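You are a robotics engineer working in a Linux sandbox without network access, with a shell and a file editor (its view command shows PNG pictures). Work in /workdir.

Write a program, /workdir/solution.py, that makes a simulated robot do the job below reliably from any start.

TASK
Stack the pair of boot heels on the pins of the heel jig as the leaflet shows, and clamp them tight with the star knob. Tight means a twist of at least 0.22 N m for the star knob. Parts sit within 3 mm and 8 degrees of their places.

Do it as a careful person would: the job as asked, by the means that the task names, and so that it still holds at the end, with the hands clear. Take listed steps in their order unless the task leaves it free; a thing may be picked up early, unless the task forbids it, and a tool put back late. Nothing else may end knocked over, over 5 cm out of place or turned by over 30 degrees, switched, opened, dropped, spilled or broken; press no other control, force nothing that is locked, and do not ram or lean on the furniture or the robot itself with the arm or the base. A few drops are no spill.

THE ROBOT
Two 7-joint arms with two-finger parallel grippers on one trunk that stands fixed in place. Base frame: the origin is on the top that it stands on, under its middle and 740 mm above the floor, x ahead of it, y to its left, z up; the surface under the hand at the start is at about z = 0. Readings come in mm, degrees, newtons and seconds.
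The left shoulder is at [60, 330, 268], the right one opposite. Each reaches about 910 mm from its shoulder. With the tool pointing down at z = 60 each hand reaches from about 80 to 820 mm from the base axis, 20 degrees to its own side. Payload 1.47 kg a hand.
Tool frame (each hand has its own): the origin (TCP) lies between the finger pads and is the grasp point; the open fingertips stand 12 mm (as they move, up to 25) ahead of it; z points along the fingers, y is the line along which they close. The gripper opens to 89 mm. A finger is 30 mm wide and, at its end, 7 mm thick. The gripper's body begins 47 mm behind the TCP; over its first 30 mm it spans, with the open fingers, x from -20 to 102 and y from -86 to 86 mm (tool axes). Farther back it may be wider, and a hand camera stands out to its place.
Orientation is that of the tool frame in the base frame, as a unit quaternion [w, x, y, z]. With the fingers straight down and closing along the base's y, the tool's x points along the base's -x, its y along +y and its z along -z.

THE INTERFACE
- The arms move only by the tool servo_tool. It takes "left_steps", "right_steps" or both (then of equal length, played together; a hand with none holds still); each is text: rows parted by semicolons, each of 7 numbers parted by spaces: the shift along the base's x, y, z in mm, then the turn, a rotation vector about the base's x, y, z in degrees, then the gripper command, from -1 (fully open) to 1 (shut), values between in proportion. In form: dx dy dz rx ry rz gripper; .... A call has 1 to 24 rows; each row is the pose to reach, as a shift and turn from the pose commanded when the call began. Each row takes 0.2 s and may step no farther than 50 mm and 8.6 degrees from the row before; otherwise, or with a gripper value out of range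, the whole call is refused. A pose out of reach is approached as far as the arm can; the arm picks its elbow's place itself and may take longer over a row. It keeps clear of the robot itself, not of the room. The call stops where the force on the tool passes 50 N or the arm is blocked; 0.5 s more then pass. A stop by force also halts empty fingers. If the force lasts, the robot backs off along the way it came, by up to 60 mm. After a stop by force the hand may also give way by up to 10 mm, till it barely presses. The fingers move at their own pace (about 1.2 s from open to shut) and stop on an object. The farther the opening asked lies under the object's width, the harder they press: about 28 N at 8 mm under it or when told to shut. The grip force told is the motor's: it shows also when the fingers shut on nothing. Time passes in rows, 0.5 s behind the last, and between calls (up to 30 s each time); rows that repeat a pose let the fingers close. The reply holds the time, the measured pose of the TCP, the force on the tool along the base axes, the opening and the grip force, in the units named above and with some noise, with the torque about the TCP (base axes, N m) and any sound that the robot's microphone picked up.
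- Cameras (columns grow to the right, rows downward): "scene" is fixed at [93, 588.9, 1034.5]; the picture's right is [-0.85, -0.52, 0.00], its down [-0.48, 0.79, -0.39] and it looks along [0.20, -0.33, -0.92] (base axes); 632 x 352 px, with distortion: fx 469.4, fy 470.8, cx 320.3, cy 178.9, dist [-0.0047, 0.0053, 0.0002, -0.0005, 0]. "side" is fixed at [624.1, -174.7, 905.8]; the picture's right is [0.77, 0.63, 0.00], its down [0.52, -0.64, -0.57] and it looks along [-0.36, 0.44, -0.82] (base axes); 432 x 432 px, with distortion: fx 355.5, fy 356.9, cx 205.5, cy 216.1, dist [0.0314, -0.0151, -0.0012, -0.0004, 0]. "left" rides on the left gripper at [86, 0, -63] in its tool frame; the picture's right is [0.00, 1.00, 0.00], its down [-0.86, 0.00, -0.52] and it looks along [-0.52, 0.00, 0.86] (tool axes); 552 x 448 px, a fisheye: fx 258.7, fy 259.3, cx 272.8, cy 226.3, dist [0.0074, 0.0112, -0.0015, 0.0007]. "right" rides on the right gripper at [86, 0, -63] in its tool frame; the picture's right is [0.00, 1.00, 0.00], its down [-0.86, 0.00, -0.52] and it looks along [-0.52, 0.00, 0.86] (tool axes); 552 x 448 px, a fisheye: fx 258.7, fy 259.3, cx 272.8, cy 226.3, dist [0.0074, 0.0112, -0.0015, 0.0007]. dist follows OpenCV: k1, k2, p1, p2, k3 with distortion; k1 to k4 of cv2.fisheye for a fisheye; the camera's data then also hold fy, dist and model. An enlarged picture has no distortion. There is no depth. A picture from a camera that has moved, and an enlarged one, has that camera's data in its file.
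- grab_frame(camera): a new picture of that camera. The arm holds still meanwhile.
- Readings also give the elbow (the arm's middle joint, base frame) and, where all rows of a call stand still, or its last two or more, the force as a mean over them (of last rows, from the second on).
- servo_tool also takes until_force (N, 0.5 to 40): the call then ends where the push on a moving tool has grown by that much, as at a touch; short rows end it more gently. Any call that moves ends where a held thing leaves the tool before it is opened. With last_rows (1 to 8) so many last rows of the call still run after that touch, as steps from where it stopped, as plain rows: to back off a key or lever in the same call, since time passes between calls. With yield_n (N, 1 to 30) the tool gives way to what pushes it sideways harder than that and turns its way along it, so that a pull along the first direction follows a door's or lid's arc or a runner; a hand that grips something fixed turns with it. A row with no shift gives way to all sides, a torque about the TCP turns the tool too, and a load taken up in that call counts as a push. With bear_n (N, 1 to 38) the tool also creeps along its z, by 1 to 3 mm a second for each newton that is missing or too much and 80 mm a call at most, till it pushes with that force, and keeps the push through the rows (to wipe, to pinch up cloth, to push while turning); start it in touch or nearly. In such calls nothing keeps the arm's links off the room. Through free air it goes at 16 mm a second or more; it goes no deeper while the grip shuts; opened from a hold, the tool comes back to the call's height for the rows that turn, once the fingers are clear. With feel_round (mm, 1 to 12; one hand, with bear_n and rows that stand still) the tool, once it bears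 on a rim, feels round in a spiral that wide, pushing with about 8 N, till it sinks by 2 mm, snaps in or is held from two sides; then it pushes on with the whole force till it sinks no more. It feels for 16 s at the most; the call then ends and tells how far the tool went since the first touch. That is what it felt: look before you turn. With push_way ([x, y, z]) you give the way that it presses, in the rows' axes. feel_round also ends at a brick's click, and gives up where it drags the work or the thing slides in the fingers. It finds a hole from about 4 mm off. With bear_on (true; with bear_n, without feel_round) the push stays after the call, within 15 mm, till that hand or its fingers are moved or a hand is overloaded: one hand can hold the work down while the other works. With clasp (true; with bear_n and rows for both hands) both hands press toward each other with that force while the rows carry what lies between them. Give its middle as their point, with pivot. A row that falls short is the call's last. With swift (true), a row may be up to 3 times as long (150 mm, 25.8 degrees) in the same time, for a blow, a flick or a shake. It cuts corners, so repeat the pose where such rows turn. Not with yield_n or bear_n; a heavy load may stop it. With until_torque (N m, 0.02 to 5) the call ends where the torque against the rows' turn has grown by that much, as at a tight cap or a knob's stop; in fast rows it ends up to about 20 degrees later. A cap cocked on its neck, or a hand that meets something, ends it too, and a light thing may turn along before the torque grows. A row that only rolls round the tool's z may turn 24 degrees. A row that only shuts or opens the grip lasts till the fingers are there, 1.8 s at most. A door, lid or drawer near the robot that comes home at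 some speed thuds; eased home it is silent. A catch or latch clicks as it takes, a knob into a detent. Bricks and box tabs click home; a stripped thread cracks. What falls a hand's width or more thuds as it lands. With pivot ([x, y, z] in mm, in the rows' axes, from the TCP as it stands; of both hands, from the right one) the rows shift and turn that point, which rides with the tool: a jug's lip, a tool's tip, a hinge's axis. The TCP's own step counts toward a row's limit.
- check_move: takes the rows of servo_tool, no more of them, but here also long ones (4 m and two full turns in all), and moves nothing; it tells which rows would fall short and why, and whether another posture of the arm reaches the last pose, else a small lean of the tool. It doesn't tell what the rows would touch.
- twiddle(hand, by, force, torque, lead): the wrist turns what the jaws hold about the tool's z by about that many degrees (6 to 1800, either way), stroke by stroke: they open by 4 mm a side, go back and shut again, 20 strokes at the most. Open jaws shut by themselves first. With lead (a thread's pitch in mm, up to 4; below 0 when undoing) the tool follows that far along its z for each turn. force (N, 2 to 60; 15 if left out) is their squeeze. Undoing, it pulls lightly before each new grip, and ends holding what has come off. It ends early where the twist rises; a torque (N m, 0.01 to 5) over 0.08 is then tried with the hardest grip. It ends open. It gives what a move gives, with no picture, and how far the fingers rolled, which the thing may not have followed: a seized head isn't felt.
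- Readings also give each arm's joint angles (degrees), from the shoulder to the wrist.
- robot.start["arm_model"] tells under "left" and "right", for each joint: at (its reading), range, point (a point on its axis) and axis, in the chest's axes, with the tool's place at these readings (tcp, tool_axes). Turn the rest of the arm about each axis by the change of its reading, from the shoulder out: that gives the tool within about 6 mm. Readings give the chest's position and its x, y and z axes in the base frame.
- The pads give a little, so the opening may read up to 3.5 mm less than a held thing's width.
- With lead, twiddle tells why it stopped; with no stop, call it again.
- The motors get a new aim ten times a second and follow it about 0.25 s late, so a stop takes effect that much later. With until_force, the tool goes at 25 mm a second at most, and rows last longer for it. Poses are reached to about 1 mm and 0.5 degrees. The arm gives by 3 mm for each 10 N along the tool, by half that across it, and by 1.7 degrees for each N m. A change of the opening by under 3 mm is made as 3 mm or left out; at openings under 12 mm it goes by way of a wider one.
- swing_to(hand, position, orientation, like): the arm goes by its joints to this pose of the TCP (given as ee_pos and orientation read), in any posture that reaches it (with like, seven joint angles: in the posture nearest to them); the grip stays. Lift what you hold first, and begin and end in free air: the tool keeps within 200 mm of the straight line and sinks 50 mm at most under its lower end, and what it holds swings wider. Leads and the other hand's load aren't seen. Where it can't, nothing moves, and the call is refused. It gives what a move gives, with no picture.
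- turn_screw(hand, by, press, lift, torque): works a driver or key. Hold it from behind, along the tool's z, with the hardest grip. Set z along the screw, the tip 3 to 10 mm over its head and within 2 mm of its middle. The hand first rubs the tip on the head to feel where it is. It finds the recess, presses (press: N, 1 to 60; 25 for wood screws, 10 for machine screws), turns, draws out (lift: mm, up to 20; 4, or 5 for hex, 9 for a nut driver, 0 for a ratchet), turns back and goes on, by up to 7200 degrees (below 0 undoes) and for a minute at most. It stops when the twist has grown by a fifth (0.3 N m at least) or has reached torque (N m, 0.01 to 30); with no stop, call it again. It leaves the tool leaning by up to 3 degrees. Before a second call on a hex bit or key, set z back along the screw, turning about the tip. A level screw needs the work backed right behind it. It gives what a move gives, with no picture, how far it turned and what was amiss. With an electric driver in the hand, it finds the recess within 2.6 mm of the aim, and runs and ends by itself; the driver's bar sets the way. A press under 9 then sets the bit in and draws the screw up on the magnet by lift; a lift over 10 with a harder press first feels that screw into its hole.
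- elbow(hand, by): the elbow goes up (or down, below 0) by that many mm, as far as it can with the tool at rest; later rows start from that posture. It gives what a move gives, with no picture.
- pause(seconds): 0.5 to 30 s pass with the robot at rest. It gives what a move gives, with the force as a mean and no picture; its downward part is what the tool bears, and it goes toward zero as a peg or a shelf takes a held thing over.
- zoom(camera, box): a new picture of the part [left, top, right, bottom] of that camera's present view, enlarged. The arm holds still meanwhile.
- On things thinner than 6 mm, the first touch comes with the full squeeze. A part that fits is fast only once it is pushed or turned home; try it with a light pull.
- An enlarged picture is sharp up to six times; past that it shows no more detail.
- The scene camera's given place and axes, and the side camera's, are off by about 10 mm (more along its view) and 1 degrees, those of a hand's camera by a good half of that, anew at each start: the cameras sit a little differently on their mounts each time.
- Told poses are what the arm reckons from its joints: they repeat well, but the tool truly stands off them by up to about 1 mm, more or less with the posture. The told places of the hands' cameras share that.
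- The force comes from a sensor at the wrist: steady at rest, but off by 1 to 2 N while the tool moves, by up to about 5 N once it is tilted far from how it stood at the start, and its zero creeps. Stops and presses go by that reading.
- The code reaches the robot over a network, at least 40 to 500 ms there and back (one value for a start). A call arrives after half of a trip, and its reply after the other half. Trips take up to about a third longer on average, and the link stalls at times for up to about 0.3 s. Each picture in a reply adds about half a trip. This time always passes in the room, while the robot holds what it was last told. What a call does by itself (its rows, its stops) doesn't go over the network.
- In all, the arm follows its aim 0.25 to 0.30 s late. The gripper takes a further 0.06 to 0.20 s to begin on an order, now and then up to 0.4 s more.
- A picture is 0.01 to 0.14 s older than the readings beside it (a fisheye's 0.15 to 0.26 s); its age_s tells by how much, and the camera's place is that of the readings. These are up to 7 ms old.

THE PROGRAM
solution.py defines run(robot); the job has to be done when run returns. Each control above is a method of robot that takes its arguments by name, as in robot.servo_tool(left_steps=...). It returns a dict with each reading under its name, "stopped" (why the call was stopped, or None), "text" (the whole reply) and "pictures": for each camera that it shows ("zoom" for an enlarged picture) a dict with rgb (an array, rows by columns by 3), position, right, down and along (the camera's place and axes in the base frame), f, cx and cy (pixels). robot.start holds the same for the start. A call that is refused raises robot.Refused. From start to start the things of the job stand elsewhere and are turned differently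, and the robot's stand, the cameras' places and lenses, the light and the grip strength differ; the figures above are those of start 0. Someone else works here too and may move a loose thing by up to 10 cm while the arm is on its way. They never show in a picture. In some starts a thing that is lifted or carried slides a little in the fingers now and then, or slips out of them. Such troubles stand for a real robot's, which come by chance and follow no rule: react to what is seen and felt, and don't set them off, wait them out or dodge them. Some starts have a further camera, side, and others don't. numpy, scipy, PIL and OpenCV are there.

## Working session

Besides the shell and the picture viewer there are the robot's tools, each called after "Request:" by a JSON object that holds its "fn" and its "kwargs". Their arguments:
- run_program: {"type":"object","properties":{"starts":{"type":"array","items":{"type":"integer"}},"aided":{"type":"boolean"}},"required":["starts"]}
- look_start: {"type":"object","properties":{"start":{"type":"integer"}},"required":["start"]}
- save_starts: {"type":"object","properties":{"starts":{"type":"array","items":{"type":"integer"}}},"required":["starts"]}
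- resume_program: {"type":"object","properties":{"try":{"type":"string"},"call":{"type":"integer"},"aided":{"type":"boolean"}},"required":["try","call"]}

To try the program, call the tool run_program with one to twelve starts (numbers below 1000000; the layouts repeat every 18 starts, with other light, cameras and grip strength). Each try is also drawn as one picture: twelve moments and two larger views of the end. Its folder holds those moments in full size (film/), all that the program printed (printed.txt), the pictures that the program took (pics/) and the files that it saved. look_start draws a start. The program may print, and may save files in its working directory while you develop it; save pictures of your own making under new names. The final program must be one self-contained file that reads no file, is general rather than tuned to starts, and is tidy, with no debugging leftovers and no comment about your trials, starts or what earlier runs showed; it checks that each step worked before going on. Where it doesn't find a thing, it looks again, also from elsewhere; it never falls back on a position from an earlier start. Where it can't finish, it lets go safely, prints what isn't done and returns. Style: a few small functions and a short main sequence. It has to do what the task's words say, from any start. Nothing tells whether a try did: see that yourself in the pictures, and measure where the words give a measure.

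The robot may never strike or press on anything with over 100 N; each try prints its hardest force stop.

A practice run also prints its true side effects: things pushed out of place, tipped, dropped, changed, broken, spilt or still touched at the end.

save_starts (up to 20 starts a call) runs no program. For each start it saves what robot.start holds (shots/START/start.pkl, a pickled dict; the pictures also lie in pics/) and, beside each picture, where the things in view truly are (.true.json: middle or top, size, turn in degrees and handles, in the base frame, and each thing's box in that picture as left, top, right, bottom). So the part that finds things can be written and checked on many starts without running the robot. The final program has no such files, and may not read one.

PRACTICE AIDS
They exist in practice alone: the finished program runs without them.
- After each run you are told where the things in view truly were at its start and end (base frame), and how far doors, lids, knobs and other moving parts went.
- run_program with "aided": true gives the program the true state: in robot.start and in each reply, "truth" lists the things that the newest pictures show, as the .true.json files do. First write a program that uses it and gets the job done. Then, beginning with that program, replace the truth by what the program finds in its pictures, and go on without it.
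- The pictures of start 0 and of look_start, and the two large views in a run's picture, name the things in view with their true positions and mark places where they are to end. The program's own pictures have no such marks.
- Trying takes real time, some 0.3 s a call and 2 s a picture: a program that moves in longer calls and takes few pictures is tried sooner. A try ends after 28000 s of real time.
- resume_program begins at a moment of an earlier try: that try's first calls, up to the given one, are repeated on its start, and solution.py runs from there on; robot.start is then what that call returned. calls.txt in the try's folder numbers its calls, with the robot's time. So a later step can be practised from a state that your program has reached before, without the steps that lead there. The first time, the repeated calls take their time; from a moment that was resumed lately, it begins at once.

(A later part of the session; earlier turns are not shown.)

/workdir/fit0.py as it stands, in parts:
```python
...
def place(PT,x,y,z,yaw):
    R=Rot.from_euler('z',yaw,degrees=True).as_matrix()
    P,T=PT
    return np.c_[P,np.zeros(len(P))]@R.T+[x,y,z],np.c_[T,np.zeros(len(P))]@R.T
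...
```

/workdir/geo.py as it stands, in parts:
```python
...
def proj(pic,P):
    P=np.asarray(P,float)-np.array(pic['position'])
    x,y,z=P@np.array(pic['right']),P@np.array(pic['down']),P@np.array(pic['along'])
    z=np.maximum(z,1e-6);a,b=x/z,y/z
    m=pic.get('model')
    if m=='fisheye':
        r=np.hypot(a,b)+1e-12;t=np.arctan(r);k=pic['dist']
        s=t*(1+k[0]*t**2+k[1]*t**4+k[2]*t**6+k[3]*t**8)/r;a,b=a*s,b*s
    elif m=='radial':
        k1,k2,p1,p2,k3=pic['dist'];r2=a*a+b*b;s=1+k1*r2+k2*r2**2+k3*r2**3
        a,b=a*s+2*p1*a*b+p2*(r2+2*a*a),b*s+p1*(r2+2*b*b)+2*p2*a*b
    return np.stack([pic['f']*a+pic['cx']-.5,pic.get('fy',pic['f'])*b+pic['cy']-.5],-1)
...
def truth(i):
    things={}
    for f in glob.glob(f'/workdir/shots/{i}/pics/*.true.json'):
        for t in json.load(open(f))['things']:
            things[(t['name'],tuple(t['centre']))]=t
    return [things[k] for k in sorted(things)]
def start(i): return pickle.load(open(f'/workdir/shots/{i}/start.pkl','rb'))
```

View /workdir/v/a.png

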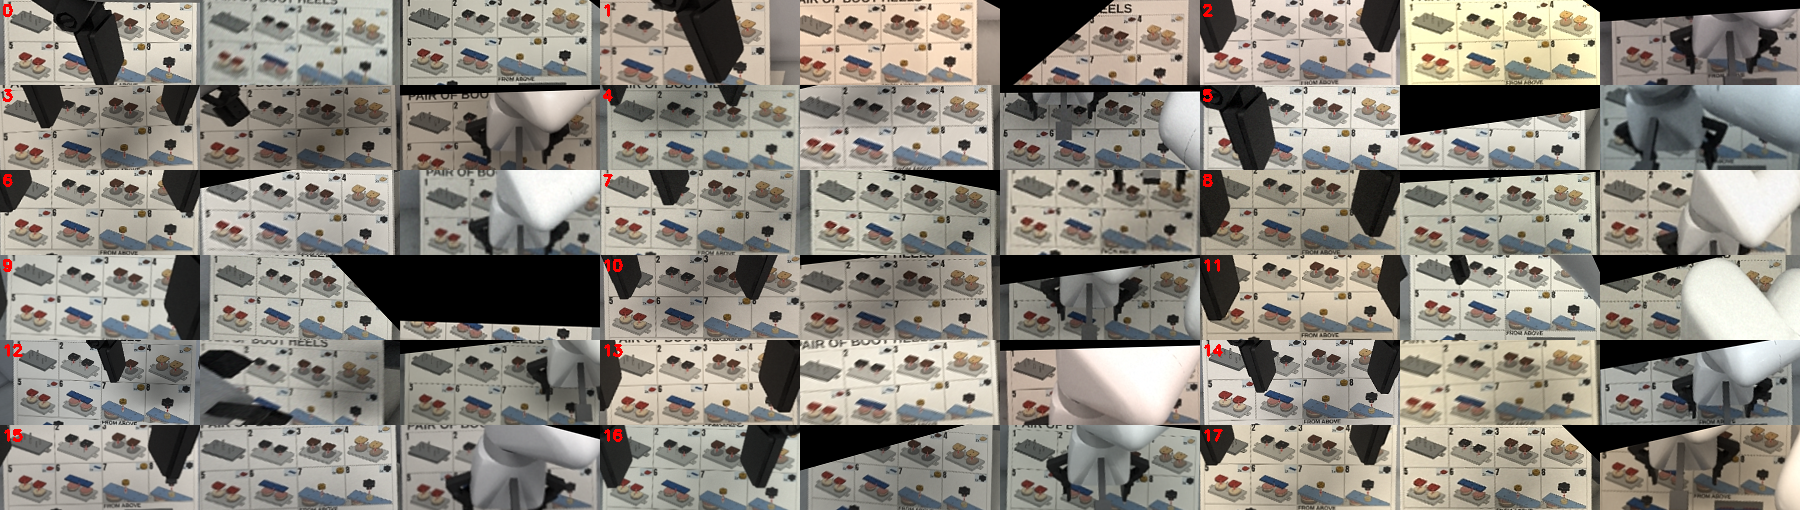

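```bash
mkdir -p /workdir/src; cd /workdir/src; cat > p1.py <<'EOF'
"""Stack two boot heels on the heel jig and clamp them with the star knob.

Lengths are in mm, angles in degrees. A pose is a 4 x 4 matrix in the base frame.
A part's own frame lies in the middle of its underside.
"""
from collections import namedtuple
from dataclasses import dataclass

import cv2
import numpy as np
from scipy.ndimage import gaussian_filter1d, maximum_filter
from scipy.optimize import least_squares
from scipy.spatial.transform import Rotation


class Trouble(Exception):
    """A step went wrong."""


# ---------------------------------------------------------------- poses

def turn(rotation_vector):
    return Rotation.from_rotvec(rotation_vector, degrees=True).as_matrix()


def turn_between(a, b):
    """The rotation vector, in base axes, that takes pose a's axes to pose b's."""
    return Rotation.from_matrix(b[:3, :3] @ a[:3, :3].T).as_rotvec(degrees=True)


def frame(position, axes):
    pose = np.eye(4)
    pose[:3, :3], pose[:3, 3] = axes, position
    return pose


def at(x=0.0, y=0.0, z=0.0, yaw=0.0, pitch=0.0):
    return frame([x, y, z], turn([0, 0, yaw]) @ turn([0, pitch, 0]))


def nudged(pose, step):
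    """The pose after a shift and a turn (six numbers) along its own axes."""
    return pose @ frame(step[:3], turn(step[3:6]))


def at_height(pose, z):
    return at(z=z - pose[2, 3]) @ pose


def levelled(pose, z):
    return at(pose[0, 3], pose[1, 3], z, yaw_of(pose))


def carry(pose, points):
    return np.asarray(points, float) @ pose[:3, :3].T + pose[:3, 3]


def yaw_of(pose):
    return np.degrees(np.arctan2(pose[1, 0], pose[0, 0]))


def lean_of(pose):
    return np.degrees(np.arccos(min(1.0, abs(pose[2, 2]))))


def apart(a, b):
    """The level distance between two poses."""
    return np.linalg.norm(a[:2, 3] - b[:2, 3])


def wrap(angle, period=360.0):
    return (angle + period / 2) % period - period / 2


# ---------------------------------------------------------------- shapes

def contour(corners, spacing=1.5):
    """Evenly spaced points round a polygon, with their outward normals (rows: x, y, nx, ny)."""
    corners = np.vstack([corners, corners[:1]])
    sides = np.diff(corners, axis=0)
    lengths = np.linalg.norm(sides, axis=1)
    run = np.r_[0, np.cumsum(lengths)]
    along = np.arange(spacing / 2, run[-1], spacing)
    k = np.searchsorted(run, along) - 1
    way = sides[k] / lengths[k, None]
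    return np.c_[corners[k] + way * (along - run[k])[:, None], way[:, 1], -way[:, 0]]


def arc(x, y, radius, start=0, end=357, count=120):
    angle = np.radians(np.linspace(start, end, count))
    return np.c_[x + radius * np.cos(angle), y + radius * np.sin(angle)]


def heel_rim(half):
    """A heel's outline: round at the back, its straight breast towards +x."""
    breast = [[29, 1 - half], [31, 3 - half], [31, half - 3], [29, half - 1]]
    return contour(np.vstack([arc(-3, 0, half, 90, 270), breast]))


def bores(*circles):
    return np.vstack([np.zeros((0, 4))] + [contour(arc(*c), 1.0) for c in circles])


@dataclass(frozen=True, eq=False)
class Part:
    name: str
    rim: np.ndarray       # the outline of its top face
    holes: np.ndarray
    height: float
    wall: float           # how far its side reaches down from the top face
    rest: float           # the height of its underside where it is laid out
    symmetry: float       # it looks the same after this turn
    hue: tuple = None     # log(red / green) and log(green / blue) against the table's grey


def lift(name, half, height, hue):
    return Part(name, heel_rim(half), bores((-14, 0, 2.9), (14, 0, 2.9)), height, height, 21, 360, hue)


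LIFTS = (lift("rubber top piece", 26.5, 7, (0.0, 0.0)),
         lift("dark leather lift", 27.0, 6, (0.37, 0.26)),
         lift("pale leather lift", 27.5, 6, (0.17, 0.35)),
         lift("fibre seat lift", 28.0, 6, (0.90, 0.17)))
PLATE = Part("press plate", contour(np.array([[78, -26], [78, 26], [-78, 26], [-78, -26]]), 2.5),
             bores((0, 0, 4.8), *[(x, y, 3.6) for x in (-43, 43) for y in (-14, 14)]),
             8, 8, 14, 180, (-0.43, -0.45))
SPACER = Part("brass spacer", contour(arc(0, 0, 12), 1.0), bores((0, 0, 4.5)), 10, 10, 0, 15, (0.18, 0.75))
KNOB = Part("star knob", contour(arc(0, 0, 20.4 + 2.6 * np.cos(np.radians(np.arange(120) * 18))), 1.0),
            bores(), 27, 13, 0, 60, (0.0, 0.0))

HEEL_Y = {"right": -43.0, "left": 43.0}
JIG_TOP, PIN_TOP, STUD_TOP = 12.0, 43.0, 67.5
PRINT = Part("printed heel outline", heel_rim(29.45), bores(), 0, 0, JIG_TOP, 360)
JIG = Part("heel jig", np.vstack([PRINT.rim + [0, y, 0, 0] for y in HEEL_Y.values()]), bores(), 0, 0, JIG_TOP, 360)
EOF
cat > p2.py <<'EOF'


# ---------------------------------------------------------------- seeing

Sighting = namedtuple("Sighting", "score pose view")


class View:
    """A picture and the camera that took it. mount corrects the camera's told place."""

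    def __init__(self, picture, mount=np.zeros(6), tool=None, opening=None):
        self.lens, self.mount, self.tool, self.opening = picture, mount, tool, opening
        self.told = frame(picture["position"], np.c_[picture["right"], picture["down"], picture["along"]])
        self.image = np.log(picture["rgb"].astype(np.float32) + 6)

    @property
    def eye(self):
        return nudged(self.told, self.mount)[:3, 3]

    def pixels(self, points, mount=None):
        camera, lens = nudged(self.told, self.mount if mount is None else mount), self.lens
        local = (points - camera[:3, 3]) @ camera[:3, :3]
        ray = local[..., :2] / np.maximum(local[..., 2:], 1e-3)
        r = np.linalg.norm(ray, axis=-1, keepdims=True) + 1e-9
        if lens.get("model") == "fisheye":
            angle = np.arctan(r)
            ray = ray * angle * np.polyval([*lens["dist"][::-1], 1], angle ** 2) / r
        elif "dist" in lens:
            ray = ray * np.polyval([*lens["dist"][1::-1], 1], np.minimum(r, 1.2) ** 2)
        return ray * [lens["f"], lens.get("fy", lens["f"])] + [lens["cx"] - 0.5, lens["cy"] - 0.5]

    def shows(self, points):
        """Which points lie in the picture and clear of the fingers."""
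        pixel = self.pixels(points)
        inside = ((pixel > 3) & (pixel < np.array(self.image.shape[1::-1]) - 4)).all(-1)
        if self.lens.get("model") == "fisheye":
            inside &= np.linalg.norm(pixel - [self.lens["cx"], self.lens["cy"]], axis=-1) < 1.05 * self.lens["f"]
        if self.tool is not None:
            covered = np.zeros(self.image.shape[:2], np.uint8)
            for box in finger_boxes(self.opening, margin=1.0):
                corners = self.pixels(carry(self.tool, box)).clip(-9999, 9999)
                cv2.fillConvexPoly(covered, cv2.convexHull(corners.round().astype(np.int32)), 1)
            inside &= sample(covered, pixel) == 0
        return inside


def fingertip(opening):
    """How far the fingertips stand ahead of the TCP; they swing on links."""
    return np.sqrt(54 ** 2 - (opening / 2 - 9.5) ** 2) - 28.8


def finger_boxes(opening, margin):
    """The corners of each finger's pad and knuckle in the tool frame."""
    tip, face = fingertip(opening), opening / 2
    spans = [((face - margin, face + 9 + margin), (tip - 45, tip + margin)),
             ((face + 3, face + 15 + margin), (tip - 45, tip - 7)),
             ((face - 3, face + 45), (tip - 75, tip - 40))]
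    return [[[x, sign * y, z] for x in (-15 - margin, 15 + margin) for y in ys for z in zs]
            for sign in (-1, 1) for ys, zs in spans]


def sample(image, pixels):
    grid = pixels.reshape(-1, pixels.shape[-2], 2).astype(np.float32)
    values = cv2.remap(image, grid, None, cv2.INTER_LINEAR, borderMode=cv2.BORDER_REPLICATE)
    return values.reshape(pixels.shape[:-1] + image.shape[2:])


def edge_field(image, blur):
    """The edges' directions as doubled angles, of length near one where an edge is clear."""
    smooth = cv2.GaussianBlur(image, (0, 0), 0.8)
    gx, gy = (cv2.Sobel(smooth, cv2.CV_32F, *order, scale=1 / 8) for order in ((1, 0), (0, 1)))
    field = np.dstack([(gx * gx - gy * gy).mean(2), (2 * gx * gy).mean(2), (gx * gx + gy * gy).mean(2)])
    field = field[..., :2] / (field[..., 2:] + 0.025 ** 2)
    return cv2.GaussianBlur(field, (0, 0), blur)


def doubled(normals):
    x, y = normals[..., 0], normals[..., 1]
    return np.stack([x * x - y * y, 2 * x * y], -1)


def table_grey(view):
    """The colour of the bare table, which fills most of a view from above."""
    colours = view.image[::4, ::4].reshape(-1, 3)
    colours = colours[colours.mean(1) > np.percentile(colours.mean(1), 40)]
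    return np.median(colours, 0)


def hue_of(colour):
    return -np.diff(colour, axis=-1)


def has_hue(view, part, pose):
    points = carry(pose, np.c_[np.vstack([0.6 * part.rim[:, :2], 0.8 * part.rim[:, :2]]),
                               np.full(2 * len(part.rim), part.height)])
    hue = hue_of(np.median(sample(view.image, view.pixels(points)), 0) - table_grey(view))
    return np.linalg.norm(hue - part.hue) < 0.09 + 0.25 * np.linalg.norm(part.hue)


def spot(view, part, z, area, cell=2.0):
    """Where the part's shape and colour show, lying flat at height z in area (x0, y0, x1, y1)."""
    xs, ys = np.arange(area[0], area[2], cell), np.arange(area[1], area[3], cell)
    ground = np.dstack([*np.meshgrid(xs, ys), np.full((len(ys), len(xs)), z + part.height)])
    field = edge_field(sample(view.image, view.pixels(ground)), 0.7) * view.shows(ground)[..., None]
    layers = cv2.split(field.astype(np.float32))
    radius = np.linalg.norm(part.rim[:, :2], axis=1).max()
    middle = int(radius / cell) + 2
    yaws = np.arange(0, part.symmetry, min(15, 150 * cell / radius / 2))
    scores = []
    for yaw in yaws:
        axes = turn([0, 0, yaw])[:2, :2]
        cells = (part.rim[:, :2] @ axes.T / cell).round().astype(int) + middle
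        kernel = np.zeros((2 * middle + 1, 2 * middle + 1, 2), np.float32)
        np.add.at(kernel, (cells[:, 1], cells[:, 0]), doubled(part.rim[:, 2:] @ axes.T) / len(cells))
        scores.append(sum(cv2.filter2D(layer, -1, weights, borderType=cv2.BORDER_CONSTANT)
                          for layer, weights in zip(layers, cv2.split(kernel))))
    best, which = np.max(scores, 0), np.argmax(scores, 0)
    peaks = np.argwhere((best == maximum_filter(best, middle)) & (best > 0.2))
    found = [Sighting(best[r, c], at(xs[c], ys[r], z, yaws[which[r, c]]), view) for r, c in peaks]
    found = [s for s in found if part.hue is None or has_hue(view, part, s.pose)]
    return sorted(found, key=lambda s: -s.score)


def visible_edges(view, pieces, pose):
    """Points and directions, in the pose's frame, along the edges of pieces (part, offset) that show."""
    points, ways = [], []
    for part, offset in pieces:
        eye = carry(np.linalg.inv(pose @ offset), view.eye)
        sight = eye - np.c_[part.rim[:, :2], np.full(len(part.rim), part.height)]
        facing = (sight[:, :2] * part.rim[:, 2:]).sum(1) / sight[:, 2] * part.wall > 1.5
        for curve, z in ((part.rim, part.height), (part.holes, part.height),
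                         (part.rim[facing], part.height - part.wall)):
            points.append(carry(offset, np.c_[curve[:, :2], np.full(len(curve), z)]))
            ways.append(np.c_[-curve[:, 3], curve[:, 2], np.zeros(len(curve))] @ offset[:3, :3].T)
    points, ways = np.vstack(points), np.vstack(ways)
    keep = view.shows(carry(pose, points))
    if keep.sum() < 20:
        raise Trouble(f"the {pieces[0][0].name} is out of view")
    return points[keep], ways[keep]


def project_edges(view, pose, points, ways):
    """The edge points' pixels, their normals in the picture, and the pixels to a millimetre."""
    pixel = view.pixels(carry(pose, points))
    way = view.pixels(carry(pose, points + 0.1 * ways)) - pixel
    normal = way[:, ::-1] * [1, -1] / (np.linalg.norm(way, axis=1, keepdims=True) + 1e-9)
    return pixel, normal, 10 * np.percentile(np.linalg.norm(way, axis=1), 80)


def best_pose(view, pieces, poses):
    """The one of the poses at which the pieces' edges fall best on those of the picture."""
    middle = poses[len(poses) // 2]
    points, ways = visible_edges(view, pieces, middle)
    _, normal, scale = project_edges(view, middle, points, ways)
    shrink = min(1.0, 2 / scale)
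    field = edge_field(cv2.resize(view.image, None, fx=shrink, fy=shrink, interpolation=cv2.INTER_AREA), 1.0)
    pixels = (view.pixels(np.array([carry(pose, points) for pose in poses])) + 0.5) * shrink - 0.5
    return poses[np.argmax((sample(field, pixels) * doubled(normal)).sum((1, 2)))]


def match_edges(view, pieces, pose, reach):
    """For each edge point, the pixel of the clearest edge (or printed line) within reach of it."""
    points, ways = visible_edges(view, pieces, pose)
    pixel, normal, scale = project_edges(view, pose, points, ways)
    span = reach * scale + 1
    steps = np.arange(-span - 5, span + 5, 0.5)
    across = pixel[:, None] + steps[:, None] * normal[:, None]
    along = (normal[:, ::-1] * [1, -1])[:, None]
    profile = np.mean([sample(view.image, across + k * along) for k in (-2, -1, 0, 1, 2)], 0)
    if pieces[0][0].wall == 0:
        width = 2 * max(0.8, 0.3 * scale)
        strength = gaussian_filter1d(profile.mean(2), width, order=2) * width
    else:
        strength = np.linalg.norm(gaussian_filter1d(profile, 2.4, axis=1, order=1), axis=2)
    peak = np.where(abs(steps) <= span, strength * np.exp(-0.5 * (steps / span) ** 2), -1).argmax(1)
    before, top, after = (strength[np.arange(len(peak)), peak + k] for k in (-1, 0, 1))
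    offset = steps[peak] + 0.25 * (after - before) / np.maximum(2 * top - before - after, 1e-6)
    clear = (top >= before) & (top >= after) & (top > 0.004)
    return points, pixel + (offset * clear)[:, None] * normal, normal * (clear / scale)[:, None]


def misfit(view, pose, match, mount=None):
    points, pixel, normal = match
    return ((view.pixels(carry(pose, points), mount) - pixel) * normal).sum(1)


def fit(view, pieces, pose, doubt, reaches=(2.5, 1.5, 1.0, 0.6)):
    """Draw the pieces onto the picture's edges. doubt: how far each of the pose's six numbers may be off.

    The score of the sighting is the share of the edges that were met."""
    doubt, step = np.array(doubt, float), np.zeros(6)
    for reach in reaches:
        match = match_edges(view, pieces, nudged(pose, step * doubt), reach)
        step = least_squares(lambda s: np.r_[misfit(view, nudged(pose, s * doubt), match), 0.3 * s], step,
                             loss=robust(len(match[0]), reach / 4), max_nfev=12).x
    pose = nudged(pose, step * doubt)
    match = match_edges(view, pieces, pose, 1.5)
    met = (abs(misfit(view, pose, match)) < 0.4) & match[2].any(1)
    return Sighting(met.mean(), pose, view)


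def robust(count, width):
    """A loss that forgives outliers among the first count residuals and is square for the rest."""
    def loss(z):
        soft = np.where(np.arange(len(z)) < count, 1 / width ** 2, 1e-9)
        u = 1 + z * soft
        return np.array([np.log1p(z * soft) / soft, 1 / u, -soft / u ** 2])
    return loss


def alone(part):
    return [(part, np.eye(4))]
EOF
cd ..; cat > t1.py <<'EOF'
import sys,time
exec(open('src/p1.py').read()+open('src/p2.py').read())
from geo import start,truth
np.set_printoptions(precision=2,suppress=True,linewidth=200)
def tool(s,side):
    q=s[side+'_orientation'];return frame(s[side+'_ee_pos'],Rotation.from_quat([*q[1:],q[0]]).as_matrix())
for i in range(18):
    s=start(i);T=truth(i);t0=time.time()
    v=View(s['pictures']['right'],tool=tool(s,'right'),opening=88.9)
    out=[]
    for part in (*LIFTS,PLATE,SPACER,KNOB,JIG):
        f=spot(v,part,part.rest,(50,-450,600,700))
        o=[]
        for g in f[:4]:
            d=min([np.linalg.norm(g.pose[:2,3]-t['centre'][:2]) for t in T if t['name']==part.name]+[999])
            o.append('%.2f%s'%(g.score,'' if d<15 else '!(%d,%d)'%tuple(g.pose[:2,3])))
        out.append(part.name[:4]+' '+' '.join(o))
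    print(i,' | '.join(out),'%.1fs'%(time.time()-t0))
EOF
python3 t1.py
```

```text
0 rubb 0.66!(318,138) 0.54!(422,266) 0.45!(538,62) 0.45!(314,220) | dark 0.85!(260,-80) 0.53!(376,-308) 0.45!(410,-180) 0.45!(410,-312) | pale 0.83 0.53!(378,-308) 0.52!(276,-190) 0.46!(410,-186) | fibr 0.84 0.83 0.38!(434,-306) 0.32!(432,-242) | pres 0.87 | bras 0.82 0.57!(320,-228) 0.55!(264,-260) 0.52!(322,-312) | star 0.68 0.43!(426,-314) 0.42!(360,-308) 0.38!(564,-364) | heel 0.67!(268,-38) 0.58!(280,448) 0.57!(320,184) 0.50!(286,50) 11.8s
1 rubb 0.90 0.52!(532,62) 0.51!(542,-258) 0.50!(304,250) | dark 0.87!(330,38) 0.69 0.59!(398,-214) 0.50!(400,-102) | pale 0.88 0.60!(398,-214) 0.48!(364,-214) 0.46!(292,-108) | fibr 0.83 | pres 0.85!(386,446) | bras 0.26 | star 0.67 0.45!(410,-212) 0.40!(552,-252) 0.37!(546,-382) | heel 0.66!(328,82) 0.58!(230,68) 0.49!(278,126) 0.48!(290,36) 11.7s
2 rubb 0.86 0.85 0.68!(262,-18) 0.67!(264,-100) | dark 0.86!(352,-324) 0.76 0.50!(260,-438) 0.47!(226,220) | pale 0.85 0.49!(262,-438) 0.46!(322,-330) 0.45!(364,-426) | fibr 0.83 0.80 | pres 0.86 | bras  | star 0.31!(494,-238) 0.30!(258,-326) 0.29!(278,-336) 0.29!(260,-342) | heel 0.66!(266,-58) 0.62!(252,166) 0.61!(254,-294) 0.61!(350,-284) 11.4s
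3 rubb 0.85 0.70!(314,-54) 0.70!(314,28) 0.56!(514,10) | dark 0.77 0.51!(380,-402) 0.45!(250,278) 0.44!(410,-392) | pale 0.54 0.54!(380,-394) 0.48!(308,300) 0.44 | fibr 0.83 0.83 | pres 0.83 | bras 0.89 | star 0.62 0.31!(350,302) 0.28!(328,316) 0.28!(306,-50) | heel 0.79!(352,280) 0.69!(316,-12) 0.60!(286,-270) 0.57!(266,242) 11.7s
4 rubb 0.78!(332,244) 0.70 0.60!(276,-100) 0.55!(278,-22) | dark 0.74 0.58!(240,260) 0.46!(234,170) 0.45!(302,252) | pale 0.82 0.57 0.46!(302,252) 0.45!(316,-326) | fibr 0.79 0.77 | pres 0.75 | bras  | star 0.38!(556,-326) 0.33!(526,-144) 0.31!(328,238) 0.30!(584,82) | heel 0.72!(324,208) 0.67!(352,-298) 0.67!(264,-280) 0.58!(318,-240) 11.9s
5 rubb 0.87 0.66!(300,40) 0.63!(300,122) 0.51!(524,-82) | dark 0.87!(250,-210) 0.69 0.49!(364,-294) 0.48!(396,-304) | pale 0.87!(250,-210) 0.52!(362,-418) 0.51!(364,-294) 0.48!(396,-304) | fibr 0.84!(242,-116) 0.83 0.36!(418,-360) 0.35!(396,-364) | pres 0.87 | bras 0.81!(490,-160) 0.45!(302,-356) 0.44!(302,-342) | star 0.72 0.36!(344,-420) 0.33!(522,74) 0.30!(280,348) | heel 0.67!(296,306) 0.64!(302,82) 0.62!(244,-168) 0.55!(252,-264) 11.7s
6 rubb 0.87 0.86 0.70!(262,-16) 0.69!(266,-100) | dark 0.88!(278,-340) 0.75 0.46 0.46!(362,-430) | pale 0.89 0.49!(258,-442) 0.45!(362,-430) 0.45!(246,-332) | fibr 0.83 0.82 | pres 0.84 | bras 0.91 | star 0.75 0.30!(482,-272) 0.28!(486,-118) 0.28!(202,-326) | heel 0.68!(266,-54) 0.65!(240,202) 0.62!(196,-276) 0.60!(292,-298) 11.5s
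7 rubb 0.85 0.65!(322,50) 0.60!(322,134) 0.56!(448,308) | dark 0.89!(436,-146) 0.75 0.59!(382,-404) 0.53!(314,-282) | pale 0.87 0.59!(382,-404) 0.53!(314,-308) 0.53!(384,-284) | fibr 0.83 0.80 | pres 0.85 | bras 0.58!(312,-326) 0.54!(318,-408) 0.47!(318,-314) 0.44!(264,-344) | star 0.71 0.43!(430,-412) 0.30!(352,-190) 0.30!(542,182) | heel 0.63!(320,98) 0.59!(418,-104) 0.57!(334,-144) 0.55!(402,-172) 11.7s
8 rubb 0.87 0.69!(262,-18) 0.65!(262,-100) 0.54!(540,-92) | dark 0.78 0.64 0.46!(284,-338) 0.45!(254,-336) | pale 0.84 0.55 0.44!(254,-336) 0.44!(360,-430) | fibr 0.84 0.80 | pres 0.84 | bras 0.82 | star 0.30!(494,-238) 0.30!(314,236) 0.30!(384,-258) 0.29!(566,-228) | heel 0.67!(266,-60) 0.64!(304,184) 0.61!(316,-294) 0.56!(220,-294) 11.5s
9 rubb 0.86 0.83 0.59!(308,-54) 0.49!(514,-242) | dark 0.88!(316,-280) 0.85!(318,312) 0.78 0.73 | pale 0.88 0.86 0.58!(266,-388) 0.51!(382,310) | fibr 0.84 0.81 | pres 0.87 | bras 0.85 0.60!(316,-426) 0.34!(254,-450) 0.23!(312,-446) | star 0.71 0.36!(102,166) 0.29!(420,298) 0.29!(406,312) | heel 0.76!(418,272) 0.67!(238,-222) 0.66!(330,-242) 0.63!(414,184) 11.6s
10 rubb 0.51!(562,-56) 0.45!(548,-214) 0.41 0.40!(346,34) | dark 0.57 0.45!(406,-292) 0.40!(416,-394) | pale 0.84 0.44!(400,-290) 0.40!(412,-380) 0.35!(388,-242) | fibr 0.83 0.83 | pres 0.81 | bras 0.90 | star 0.29!(352,-282) 0.29!(500,-58) 0.27!(540,-50) 0.26!(334,318) | heel 0.62!(422,-244) 0.53!(368,-208) 0.52!(332,294) 0.50!(406,-158) 11.7s
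11 rubb 0.88 0.70!(316,46) 0.67!(316,128) 0.53 | dark 0.81 0.77 0.50!(416,-304) 0.48!(384,-294) | pale 0.89 0.88 0.54!(276,-298) 0.51!(384,-294) | fibr 0.84 0.83 0.37!(440,-362) 0.34!(418,-418) | pres 0.88 | bras 0.30!(324,-436) | star 0.61 0.36!(364,-430) 0.30!(452,386) 0.28!(556,-90) | heel 0.69!(466,358) 0.68!(318,86) 0.62!(368,366) 0.61!(270,-118) 12.4s
12 rubb 0.54!(484,-298) 0.51!(336,-58) 0.50!(336,26) 0.48!(526,-136) | dark 0.80!(362,-272) 0.35!(328,-374) 0.29!(428,-432) 0.27!(324,178) | pale 0.78!(364,-272) 0.56!(388,-384) 0.48!(424,-374) 0.35!(326,-372) | fibr 0.81!(372,-184) 0.78 | pres 0.82 | bras 0.88 | star 0.68 0.36!(558,176) 0.27!(534,-224) 0.27!(332,-112) | heel 0.70!(364,-234) 0.59!(382,232) 0.51!(378,146) 0.50!(334,-10) 11.9s
13 rubb 0.88 0.84 0.62!(262,78) 0.59!(262,-4) | dark 0.74 0.74 0.51!(324,-334) 0.49!(354,-332) | pale 0.89 0.82 0.56!(220,-336) 0.53!(324,-334) | fibr 0.82 0.78 | pres 0.85 | bras 0.54!(264,-376) | star 0.74 0.33!(490,-172) 0.31!(324,310) 0.29!(486,-24) | heel 0.75!(318,288) 0.67!(216,-218) 0.66!(310,-216) 0.62!(218,-306) 12.3s
14 rubb 0.60!(374,-142) 0.57!(278,-22) 0.53 0.52!(510,-120) | dark 0.87!(342,-344) 0.50 0.45!(314,-346) 0.44!(366,-428) | pale 0.86 0.43!(366,-428) 0.36!(332,-434) 0.35!(304,-286) | fibr 0.83 0.39!(244,110) | pres 0.85 | bras  | star 0.79 0.29!(496,-122) 0.29!(500,-272) 0.29!(264,-324) | heel 0.63!(344,-302) 0.54!(276,-60) 0.51!(338,-398) 0.50!(302,-254) 12.2s
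15 rubb 0.87 0.85 0.65!(314,36) 0.58!(314,-48) | dark 0.90!(236,318) 0.82!(382,-294) 0.79 0.68 | pale 0.90 0.83 0.52!(376,-388) 0.49!(406,-400) | fibr 0.84 0.81 | pres 0.87 | bras 0.90 0.32!(316,-442) | star 0.57 0.31!(280,-278) 0.30!(304,-288) 0.30!(542,-170) | heel 0.66!(296,-244) 0.62!(322,258) 0.62!(394,-256) 0.59!(318,-12) 12.4s
16 rubb 0.83 0.63!(308,32) 0.61!(312,-46) 0.50!(524,-204) | dark 0.86!(332,-284) 0.33!(260,-200) 0.30 0.26!(406,-442) | pale 0.84 0.52!(374,-378) 0.44!(404,-378) 0.34!(290,-242) | fibr 0.81 0.55 | pres 0.86 | bras  | star 0.76 0.34!(522,-46) 0.32!(294,264) 0.28!(304,240) | heel 0.65!(324,-250) 0.63!(310,-6) 0.55!(306,-162) 0.52!(280,224) 11.9s
17 rubb 0.84 0.69!(318,-48) 0.68!(316,36) 0.67 | dark 0.85!(354,-288) 0.60 0.54!(382,-384) 0.51!(312,-386) | pale 0.84 0.57!(382,-384) 0.50!(314,-386) 0.46!(416,-386) | fibr 0.83 0.82 | pres 0.85 | bras 0.48!(314,-426) 0.27!(310,-440) | star 0.80 0.30!(278,268) 0.30!(304,280) 0.28!(304,258) | heel 0.68!(320,-2) 0.67!(296,232) 0.61!(346,-248) 0.55!(312,146) 11.5s
```

```bash
cd /workdir; python3 - <<'EOF'
import re
s=open('src/p1.py').read()
s=s.replace('''    hue: tuple = None     # log(red / green) and log(green / blue) against the table's grey
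''','''    colour: tuple         # ranges of log(red / green), log(green / blue) and log(light) against the table
''')
s=s.replace('''def lift(name, half, height, hue):
    return Part(name, heel_rim(half), bores((-14, 0, 2.9), (14, 0, 2.9)), height, height, 21, 360, hue)
''','''def lift(name, half, height, colour):
    return Part(name, heel_rim(half), bores((-14, 0, 2.9), (14, 0, 2.9)), height, height, 21, 360, colour)
''')
s=s.replace('''LIFTS = (lift("rubber top piece", 26.5, 7, (0.0, 0.0)),
         lift("dark leather lift", 27.0, 6, (0.37, 0.26)),
         lift("pale leather lift", 27.5, 6, (0.17, 0.35)),
         lift("fibre seat lift", 28.0, 6, (0.90, 0.17)))''','''ANY, GREY = (-9, 9), (-0.13, 0.13)
LIFTS = (lift("rubber top piece", 26.5, 7, (GREY, GREY, (-9, -0.55))),
         lift("dark leather lift", 27.0, 6, ((0.26, 0.6), (0.05, 0.5), (-9, -0.1))),
         lift("pale leather lift", 27.5, 6, ((0.06, 0.26), (0.18, 0.55), (-0.6, 9))),
         lift("fibre seat lift", 28.0, 6, ((0.6, 1.6), (-0.1, 0.5), ANY)))''')
s=s.replace("8, 8, 14, 180, (-0.43, -0.45))","8, 8, 14, 180, ((-1, -0.12), (-1, -0.12), ANY))")
s=s.replace('''bores((0, 0, 4.5)), 10, 10, 0, 15, (0.18, 0.75))''','''bores((0, 0, 4.5)),
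              10, 10, 0, 15, ((-0.1, 0.45), (0.2, 2), ANY))''')
s=s.replace("27, 13, 0, 60, (0.0, 0.0))","27, 13, 0, 60, (GREY, GREY, ANY))")
s=s.replace("0, 0, JIG_TOP, 360)\nJIG","0, 0, JIG_TOP, 360, (GREY, GREY, ANY))\nJIG")
s=s.replace("HEEL_Y.values()]), bores(), 0, 0, JIG_TOP, 360)","HEEL_Y.values()]), bores(),\n           0, 0, JIG_TOP, 360, (GREY, GREY, ANY))")
s=s.replace("from scipy.ndimage","from scipy import fft\nfrom scipy.ndimage")
open('src/p1.py','w').write(s)
s=open('src/p2.py').read()
a=s.index('def edge_field');b=s.index('def visible_edges')
s=s[:a]+'''def edge_field(image, blur):
    """The edges' directions as doubled angles, of length near one where an edge is clear."""
    smooth = cv2.GaussianBlur(image, (0, 0), 0.8)
    gx, gy = (cv2.Sobel(smooth, cv2.CV_32F, *order, scale=1 / 8) for order in ((1, 0), (0, 1)))
    field = np.dstack([(gx * gx - gy * gy).mean(2), (2 * gx * gy).mean(2), (gx * gx + gy * gy).mean(2)])
    field = field[..., :2] / (field[..., 2:] + 0.025 ** 2)
    return cv2.GaussianBlur(field, (0, 0), blur)


def doubled(normals):
    x, y = normals[..., 0], normals[..., 1]
    return np.stack([x * x - y * y, 2 * x * y], -1)


def colour_of(logs):
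    return np.concatenate([-np.diff(logs, axis=-1), logs.mean(-1, keepdims=True)], -1)


def table_colour(view):
    """The commonest colour among the picture's lighter pixels."""
    colours = colour_of(view.image[::4, ::4].reshape(-1, 3))
    colours = colours[colours[:, 2] > np.percentile(colours[:, 2], 35)]
    grey = np.median(colours, 0)
    for width in (0.12, 0.08, 0.05):
        grey = np.median(colours[np.linalg.norm(colours[:, :2] - grey[:2], axis=1) < width], 0)
    return grey


def has_colour(view, part, pose, grey):
    inside = np.vstack([part.rim[:, :2] * share for share in (0.6, 0.8)])
    points = carry(pose, np.c_[inside, np.full(len(inside), part.height)])
    colour = np.median(colour_of(sample(view.image, view.pixels(points))), 0) - grey
    return all(low < value < high for value, (low, high) in zip(colour, part.colour))


def spot(view, part, z, area, cell=2.0):
    """Where the part's shape and colour show, lying flat at height z in area (x0, y0, x1, y1)."""
    xs, ys = np.arange(area[0], area[2], cell), np.arange(area[1], area[3], cell)
    ground = np.dstack([*np.meshgrid(xs, ys), np.full((len(ys), len(xs)), z + part.height)])
    field = edge_field(sample(view.image, view.pixels(ground)), 0.7) * view.shows(ground)[..., None]
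    radius = np.linalg.norm(part.rim[:, :2], axis=1).max() / cell
    size = [fft.next_fast_len(n + int(radius) + 2) for n in field.shape[:2]]
    spectrum = fft.fft2((field @ [1, 1j]).astype(np.complex64), size)
    yaws, scores = np.arange(0, part.symmetry, min(15, 90 / radius)), []
    for yaw in yaws:
        axes = turn([0, 0, yaw])[:2, :2]
        cells = (part.rim[:, :2] @ axes.T / cell).round().astype(int)
        kernel = np.zeros(size, np.complex64)
        np.add.at(kernel, (cells[:, 1], cells[:, 0]), doubled(part.rim[:, 2:] @ axes.T) @ [1, 1j] / len(cells))
        scores.append(fft.ifft2(spectrum * fft.fft2(kernel).conj()).real[:len(ys), :len(xs)].copy())
    best, which, grey = np.max(scores, 0), np.argmax(scores, 0), table_colour(view)
    peaks = np.argwhere((best == maximum_filter(best, int(min(radius, 30 / cell)))) & (best > 0.35))
    found = [Sighting(best[r, c], at(xs[c], ys[r], z, yaws[which[r, c]]), view) for r, c in peaks]
    return sorted((s for s in found if has_colour(view, part, s.pose, grey)), key=lambda s: -s.score)


'''+s[b:]
open('src/p2.py','w').write(s)
EOF
sed -i 's/for g in f\[:4\]/for g in f[:3]/' t1.py; python3 t1.py
```

```text
0 rubb 0.59!(548,164) 0.53!(422,266) 0.47!(554,338) | dark 0.42!(214,354) 0.35!(410,-254) | pale 0.83 0.53!(378,-308) 0.52!(276,-190) | fibr 0.84 0.82 | pres 0.86 | bras 0.81 0.62!(266,-250) 0.57!(266,-338) | star 0.67 0.44!(426,-312) 0.39!(556,332) | heel 0.57!(320,184) 0.50!(286,50) 2.4s
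1 rubb 0.89 0.60!(554,-384) 0.52!(532,62) | dark 0.69 0.42!(422,-152) | pale 0.88 0.61!(398,-214) 0.49!(400,-102) | fibr 0.84 | pres 0.85!(386,446) | bras 0.77!(304,-112) 0.72!(246,-150) 0.64!(304,-212) | star 0.66 0.40!(552,-252) 0.37!(546,-380) | heel 0.46!(342,-2) 0.45!(246,-16) 0.41!(314,178) 2.3s
2 rubb 0.86 0.85 0.62!(508,-184) | dark 0.76 0.36!(182,124) | pale 0.86 0.48!(262,-438) 0.46!(322,-330) | fibr 0.82 0.80 0.40!(318,-234) | pres 0.86 | bras 0.47!(308,-332) 0.43!(194,132) 0.41!(210,230) | star  | heel 0.65!(264,-62) 0.42!(266,262) 0.41!(260,-390) 2.3s
3 rubb 0.85 0.56!(508,-90) 0.55!(388,-164) | dark 0.77 0.41!(432,-402) | pale 0.54 0.53!(380,-394) 0.45!(298,-288) | fibr 0.83 0.83 0.37!(344,222) | pres 0.83 0.37!(394,36) | bras 0.89 0.41!(324,224) 0.40!(396,-408) | star 0.62 0.37!(498,114) | heel 0.69!(316,-12) 0.43!(320,364) 0.40!(312,74) 2.3s
4 rubb 0.78!(332,244) 0.70 0.50!(478,-194) | dark 0.75 0.46!(234,170) 0.42!(300,-232) | pale 0.82 0.58 0.45!(316,-326) | fibr 0.80 0.78 0.38!(336,-240) | pres 0.74 | bras 0.63!(570,-202) 0.47!(298,-328) 0.44!(270,168) | star 0.38!(556,-326) 0.37!(566,86) 0.37!(554,46) | heel 0.54!(274,-62) 0.42!(338,296) 0.39!(372,242) 2.2s
5 rubb 0.87 0.52!(534,-22) 0.52!(544,192) | dark 0.69 | pale 0.87!(250,-210) 0.52!(362,-418) 0.50!(364,-294) | fibr 0.83!(242,-116) 0.83 0.39!(270,250) | pres 0.87 | bras 0.80!(490,-160) 0.45!(302,-356) 0.44!(302,-342) | star 0.72 0.40!(546,184) | heel 0.64!(302,82) 0.42!(290,404) 0.37!(284,-122) 2.2s
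6 rubb 0.87 0.86 0.63!(498,-218) | dark 0.75 0.47 0.38!(268,-242) | pale 0.89 0.45!(362,-430) 0.45!(246,-332) | fibr 0.84 0.82 | pres 0.83 | bras 0.91 0.46!(234,-330) 0.42!(194,158) | star 0.76 0.36!(504,-10) | heel 0.68!(266,-54) 0.43!(172,-364) 0.41!(234,300) 2.1s
7 rubb 0.85 0.58!(544,32) 0.56!(448,308) | dark 0.75 | pale 0.87 0.59!(382,-404) 0.53!(382,-282) | fibr 0.83 0.80 | pres 0.85 | bras 0.58!(312,-326) 0.54!(318,-408) 0.51!(396,-164) | star 0.73 | heel 0.62!(320,98) 0.45!(300,-62) 0.45!(456,-190) 2.1s
8 rubb 0.86 0.57!(514,-188) 0.52 | dark 0.78 0.64 0.41!(236,132) | pale 0.84 0.55 0.44!(360,-430) | fibr 0.84 0.80 0.37!(272,130) | pres 0.84 | bras 0.81 0.46!(266,-340) 0.40!(252,144) | star 0.39!(518,22) | heel 0.67!(266,-60) 0.42!(310,282) 0.41!(306,-22) 2.1s
9 rubb 0.86 0.84 0.47!(440,-48) | dark 0.79 0.72 0.37!(376,216) | pale 0.87 0.86 0.59!(264,-388) | fibr 0.84 0.81 | pres 0.87 | bras 0.84 0.60!(316,-426) 0.52!(310,-388) | star 0.70 0.42!(550,16) 0.36!(102,166) | heel 0.52!(314,-14) 0.45!(418,362) 0.44!(188,-268) 2.0s
10 rubb 0.51!(566,-116) 0.48!(546,-150) 0.47!(570,106) | dark 0.57 | pale 0.86 0.45!(400,-288) 0.40!(412,-380) | fibr 0.84 0.83 0.41!(386,-196) | pres 0.81 | bras 0.90 0.52!(384,-298) 0.40!(364,-202) | star  | heel 0.36!(334,-12) 0.36!(444,-338) 2.1s
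11 rubb 0.88 0.53 0.48!(470,-22) | dark 0.81 0.77 0.50!(416,-304) | pale 0.89 0.89 0.54!(276,-298) | fibr 0.84 0.83 0.38!(440,-362) | pres 0.86 | bras 0.71!(266,-368) 0.49!(372,-442) 0.49!(324,-354) | star 0.63 0.36!(576,172) | heel 0.68!(318,86) 0.45!(224,-200) 0.45!(376,462) 2.1s
12 rubb 0.56!(530,-78) 0.54!(484,-298) 0.53!(524,-38) | dark  | pale 0.77!(362,-272) 0.56!(388,-384) 0.51 | fibr 0.81!(372,-184) 0.78 0.38 | pres 0.82 | bras 0.88 0.48!(316,-270) 0.39!(338,178) | star 0.68 0.41!(482,-290) 0.36!(558,176) | heel 0.50!(334,-10) 0.39!(480,-32) 0.38!(398,-40) 2.4s
13 rubb 0.88 0.83 0.61!(504,-120) | dark 0.74 0.74 0.45!(252,232) | pale 0.89 0.82 0.57!(218,-336) | fibr 0.82 0.78 | pres 0.84 | bras 0.88 0.71!(208,-402) 0.54!(268,-416) | star 0.71 0.38!(502,78) | heel 0.61!(218,-306) 0.59!(266,38) 0.53!(318,196) 2.2s
14 rubb 0.60!(516,-220) 0.56!(532,-180) 0.53 | dark 0.50 0.44!(318,-252) | pale 0.86 0.48!(316,-344) 0.43!(366,-428) | fibr 0.83 0.40!(244,110) | pres 0.86 0.53!(374,-94) | bras 0.49!(294,-344) 0.38!(322,-350) | star 0.78 0.38!(514,-12) | heel 0.53!(274,-58) 0.38!(296,-62) 0.36!(258,-208) 2.2s
15 rubb 0.86 0.85 0.61!(558,-116) | dark 0.79 0.68 0.49!(406,-400) | pale 0.90 0.84 0.51!(376,-388) | fibr 0.84 0.81 0.36!(286,212) | pres 0.86 0.58!(440,-66) | bras 0.90 0.51!(336,-294) 0.48!(308,-396) | star 0.57 | heel 0.59!(318,-12) 0.48!(280,-334) 0.46!(244,370) 2.2s
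16 rubb 0.83 0.66!(548,-110) 0.58!(530,-144) | dark  | pale 0.86 0.52!(372,-376) 0.44!(308,-288) | fibr 0.81 0.54 0.43!(294,-198) | pres 0.85 | bras 0.46!(286,-296) 0.42!(376,-304) 0.42!(316,-384) | star 0.77 0.36!(540,56) | heel 0.63!(310,-6) 0.42!(332,300) 0.41!(340,248) 2.1s
17 rubb 0.84 0.67 0.61!(556,-146) | dark 0.61 | pale 0.85 0.56!(382,-384) 0.46!(416,-386) | fibr 0.82 0.82 0.38!(282,172) | pres 0.85 | bras 0.49!(308,-298) 0.48!(314,-426) 0.44!(312,-388) | star 0.79 | heel 0.68!(320,-2) 0.42!(266,-352) 0.41!(280,324) 2.3s
```

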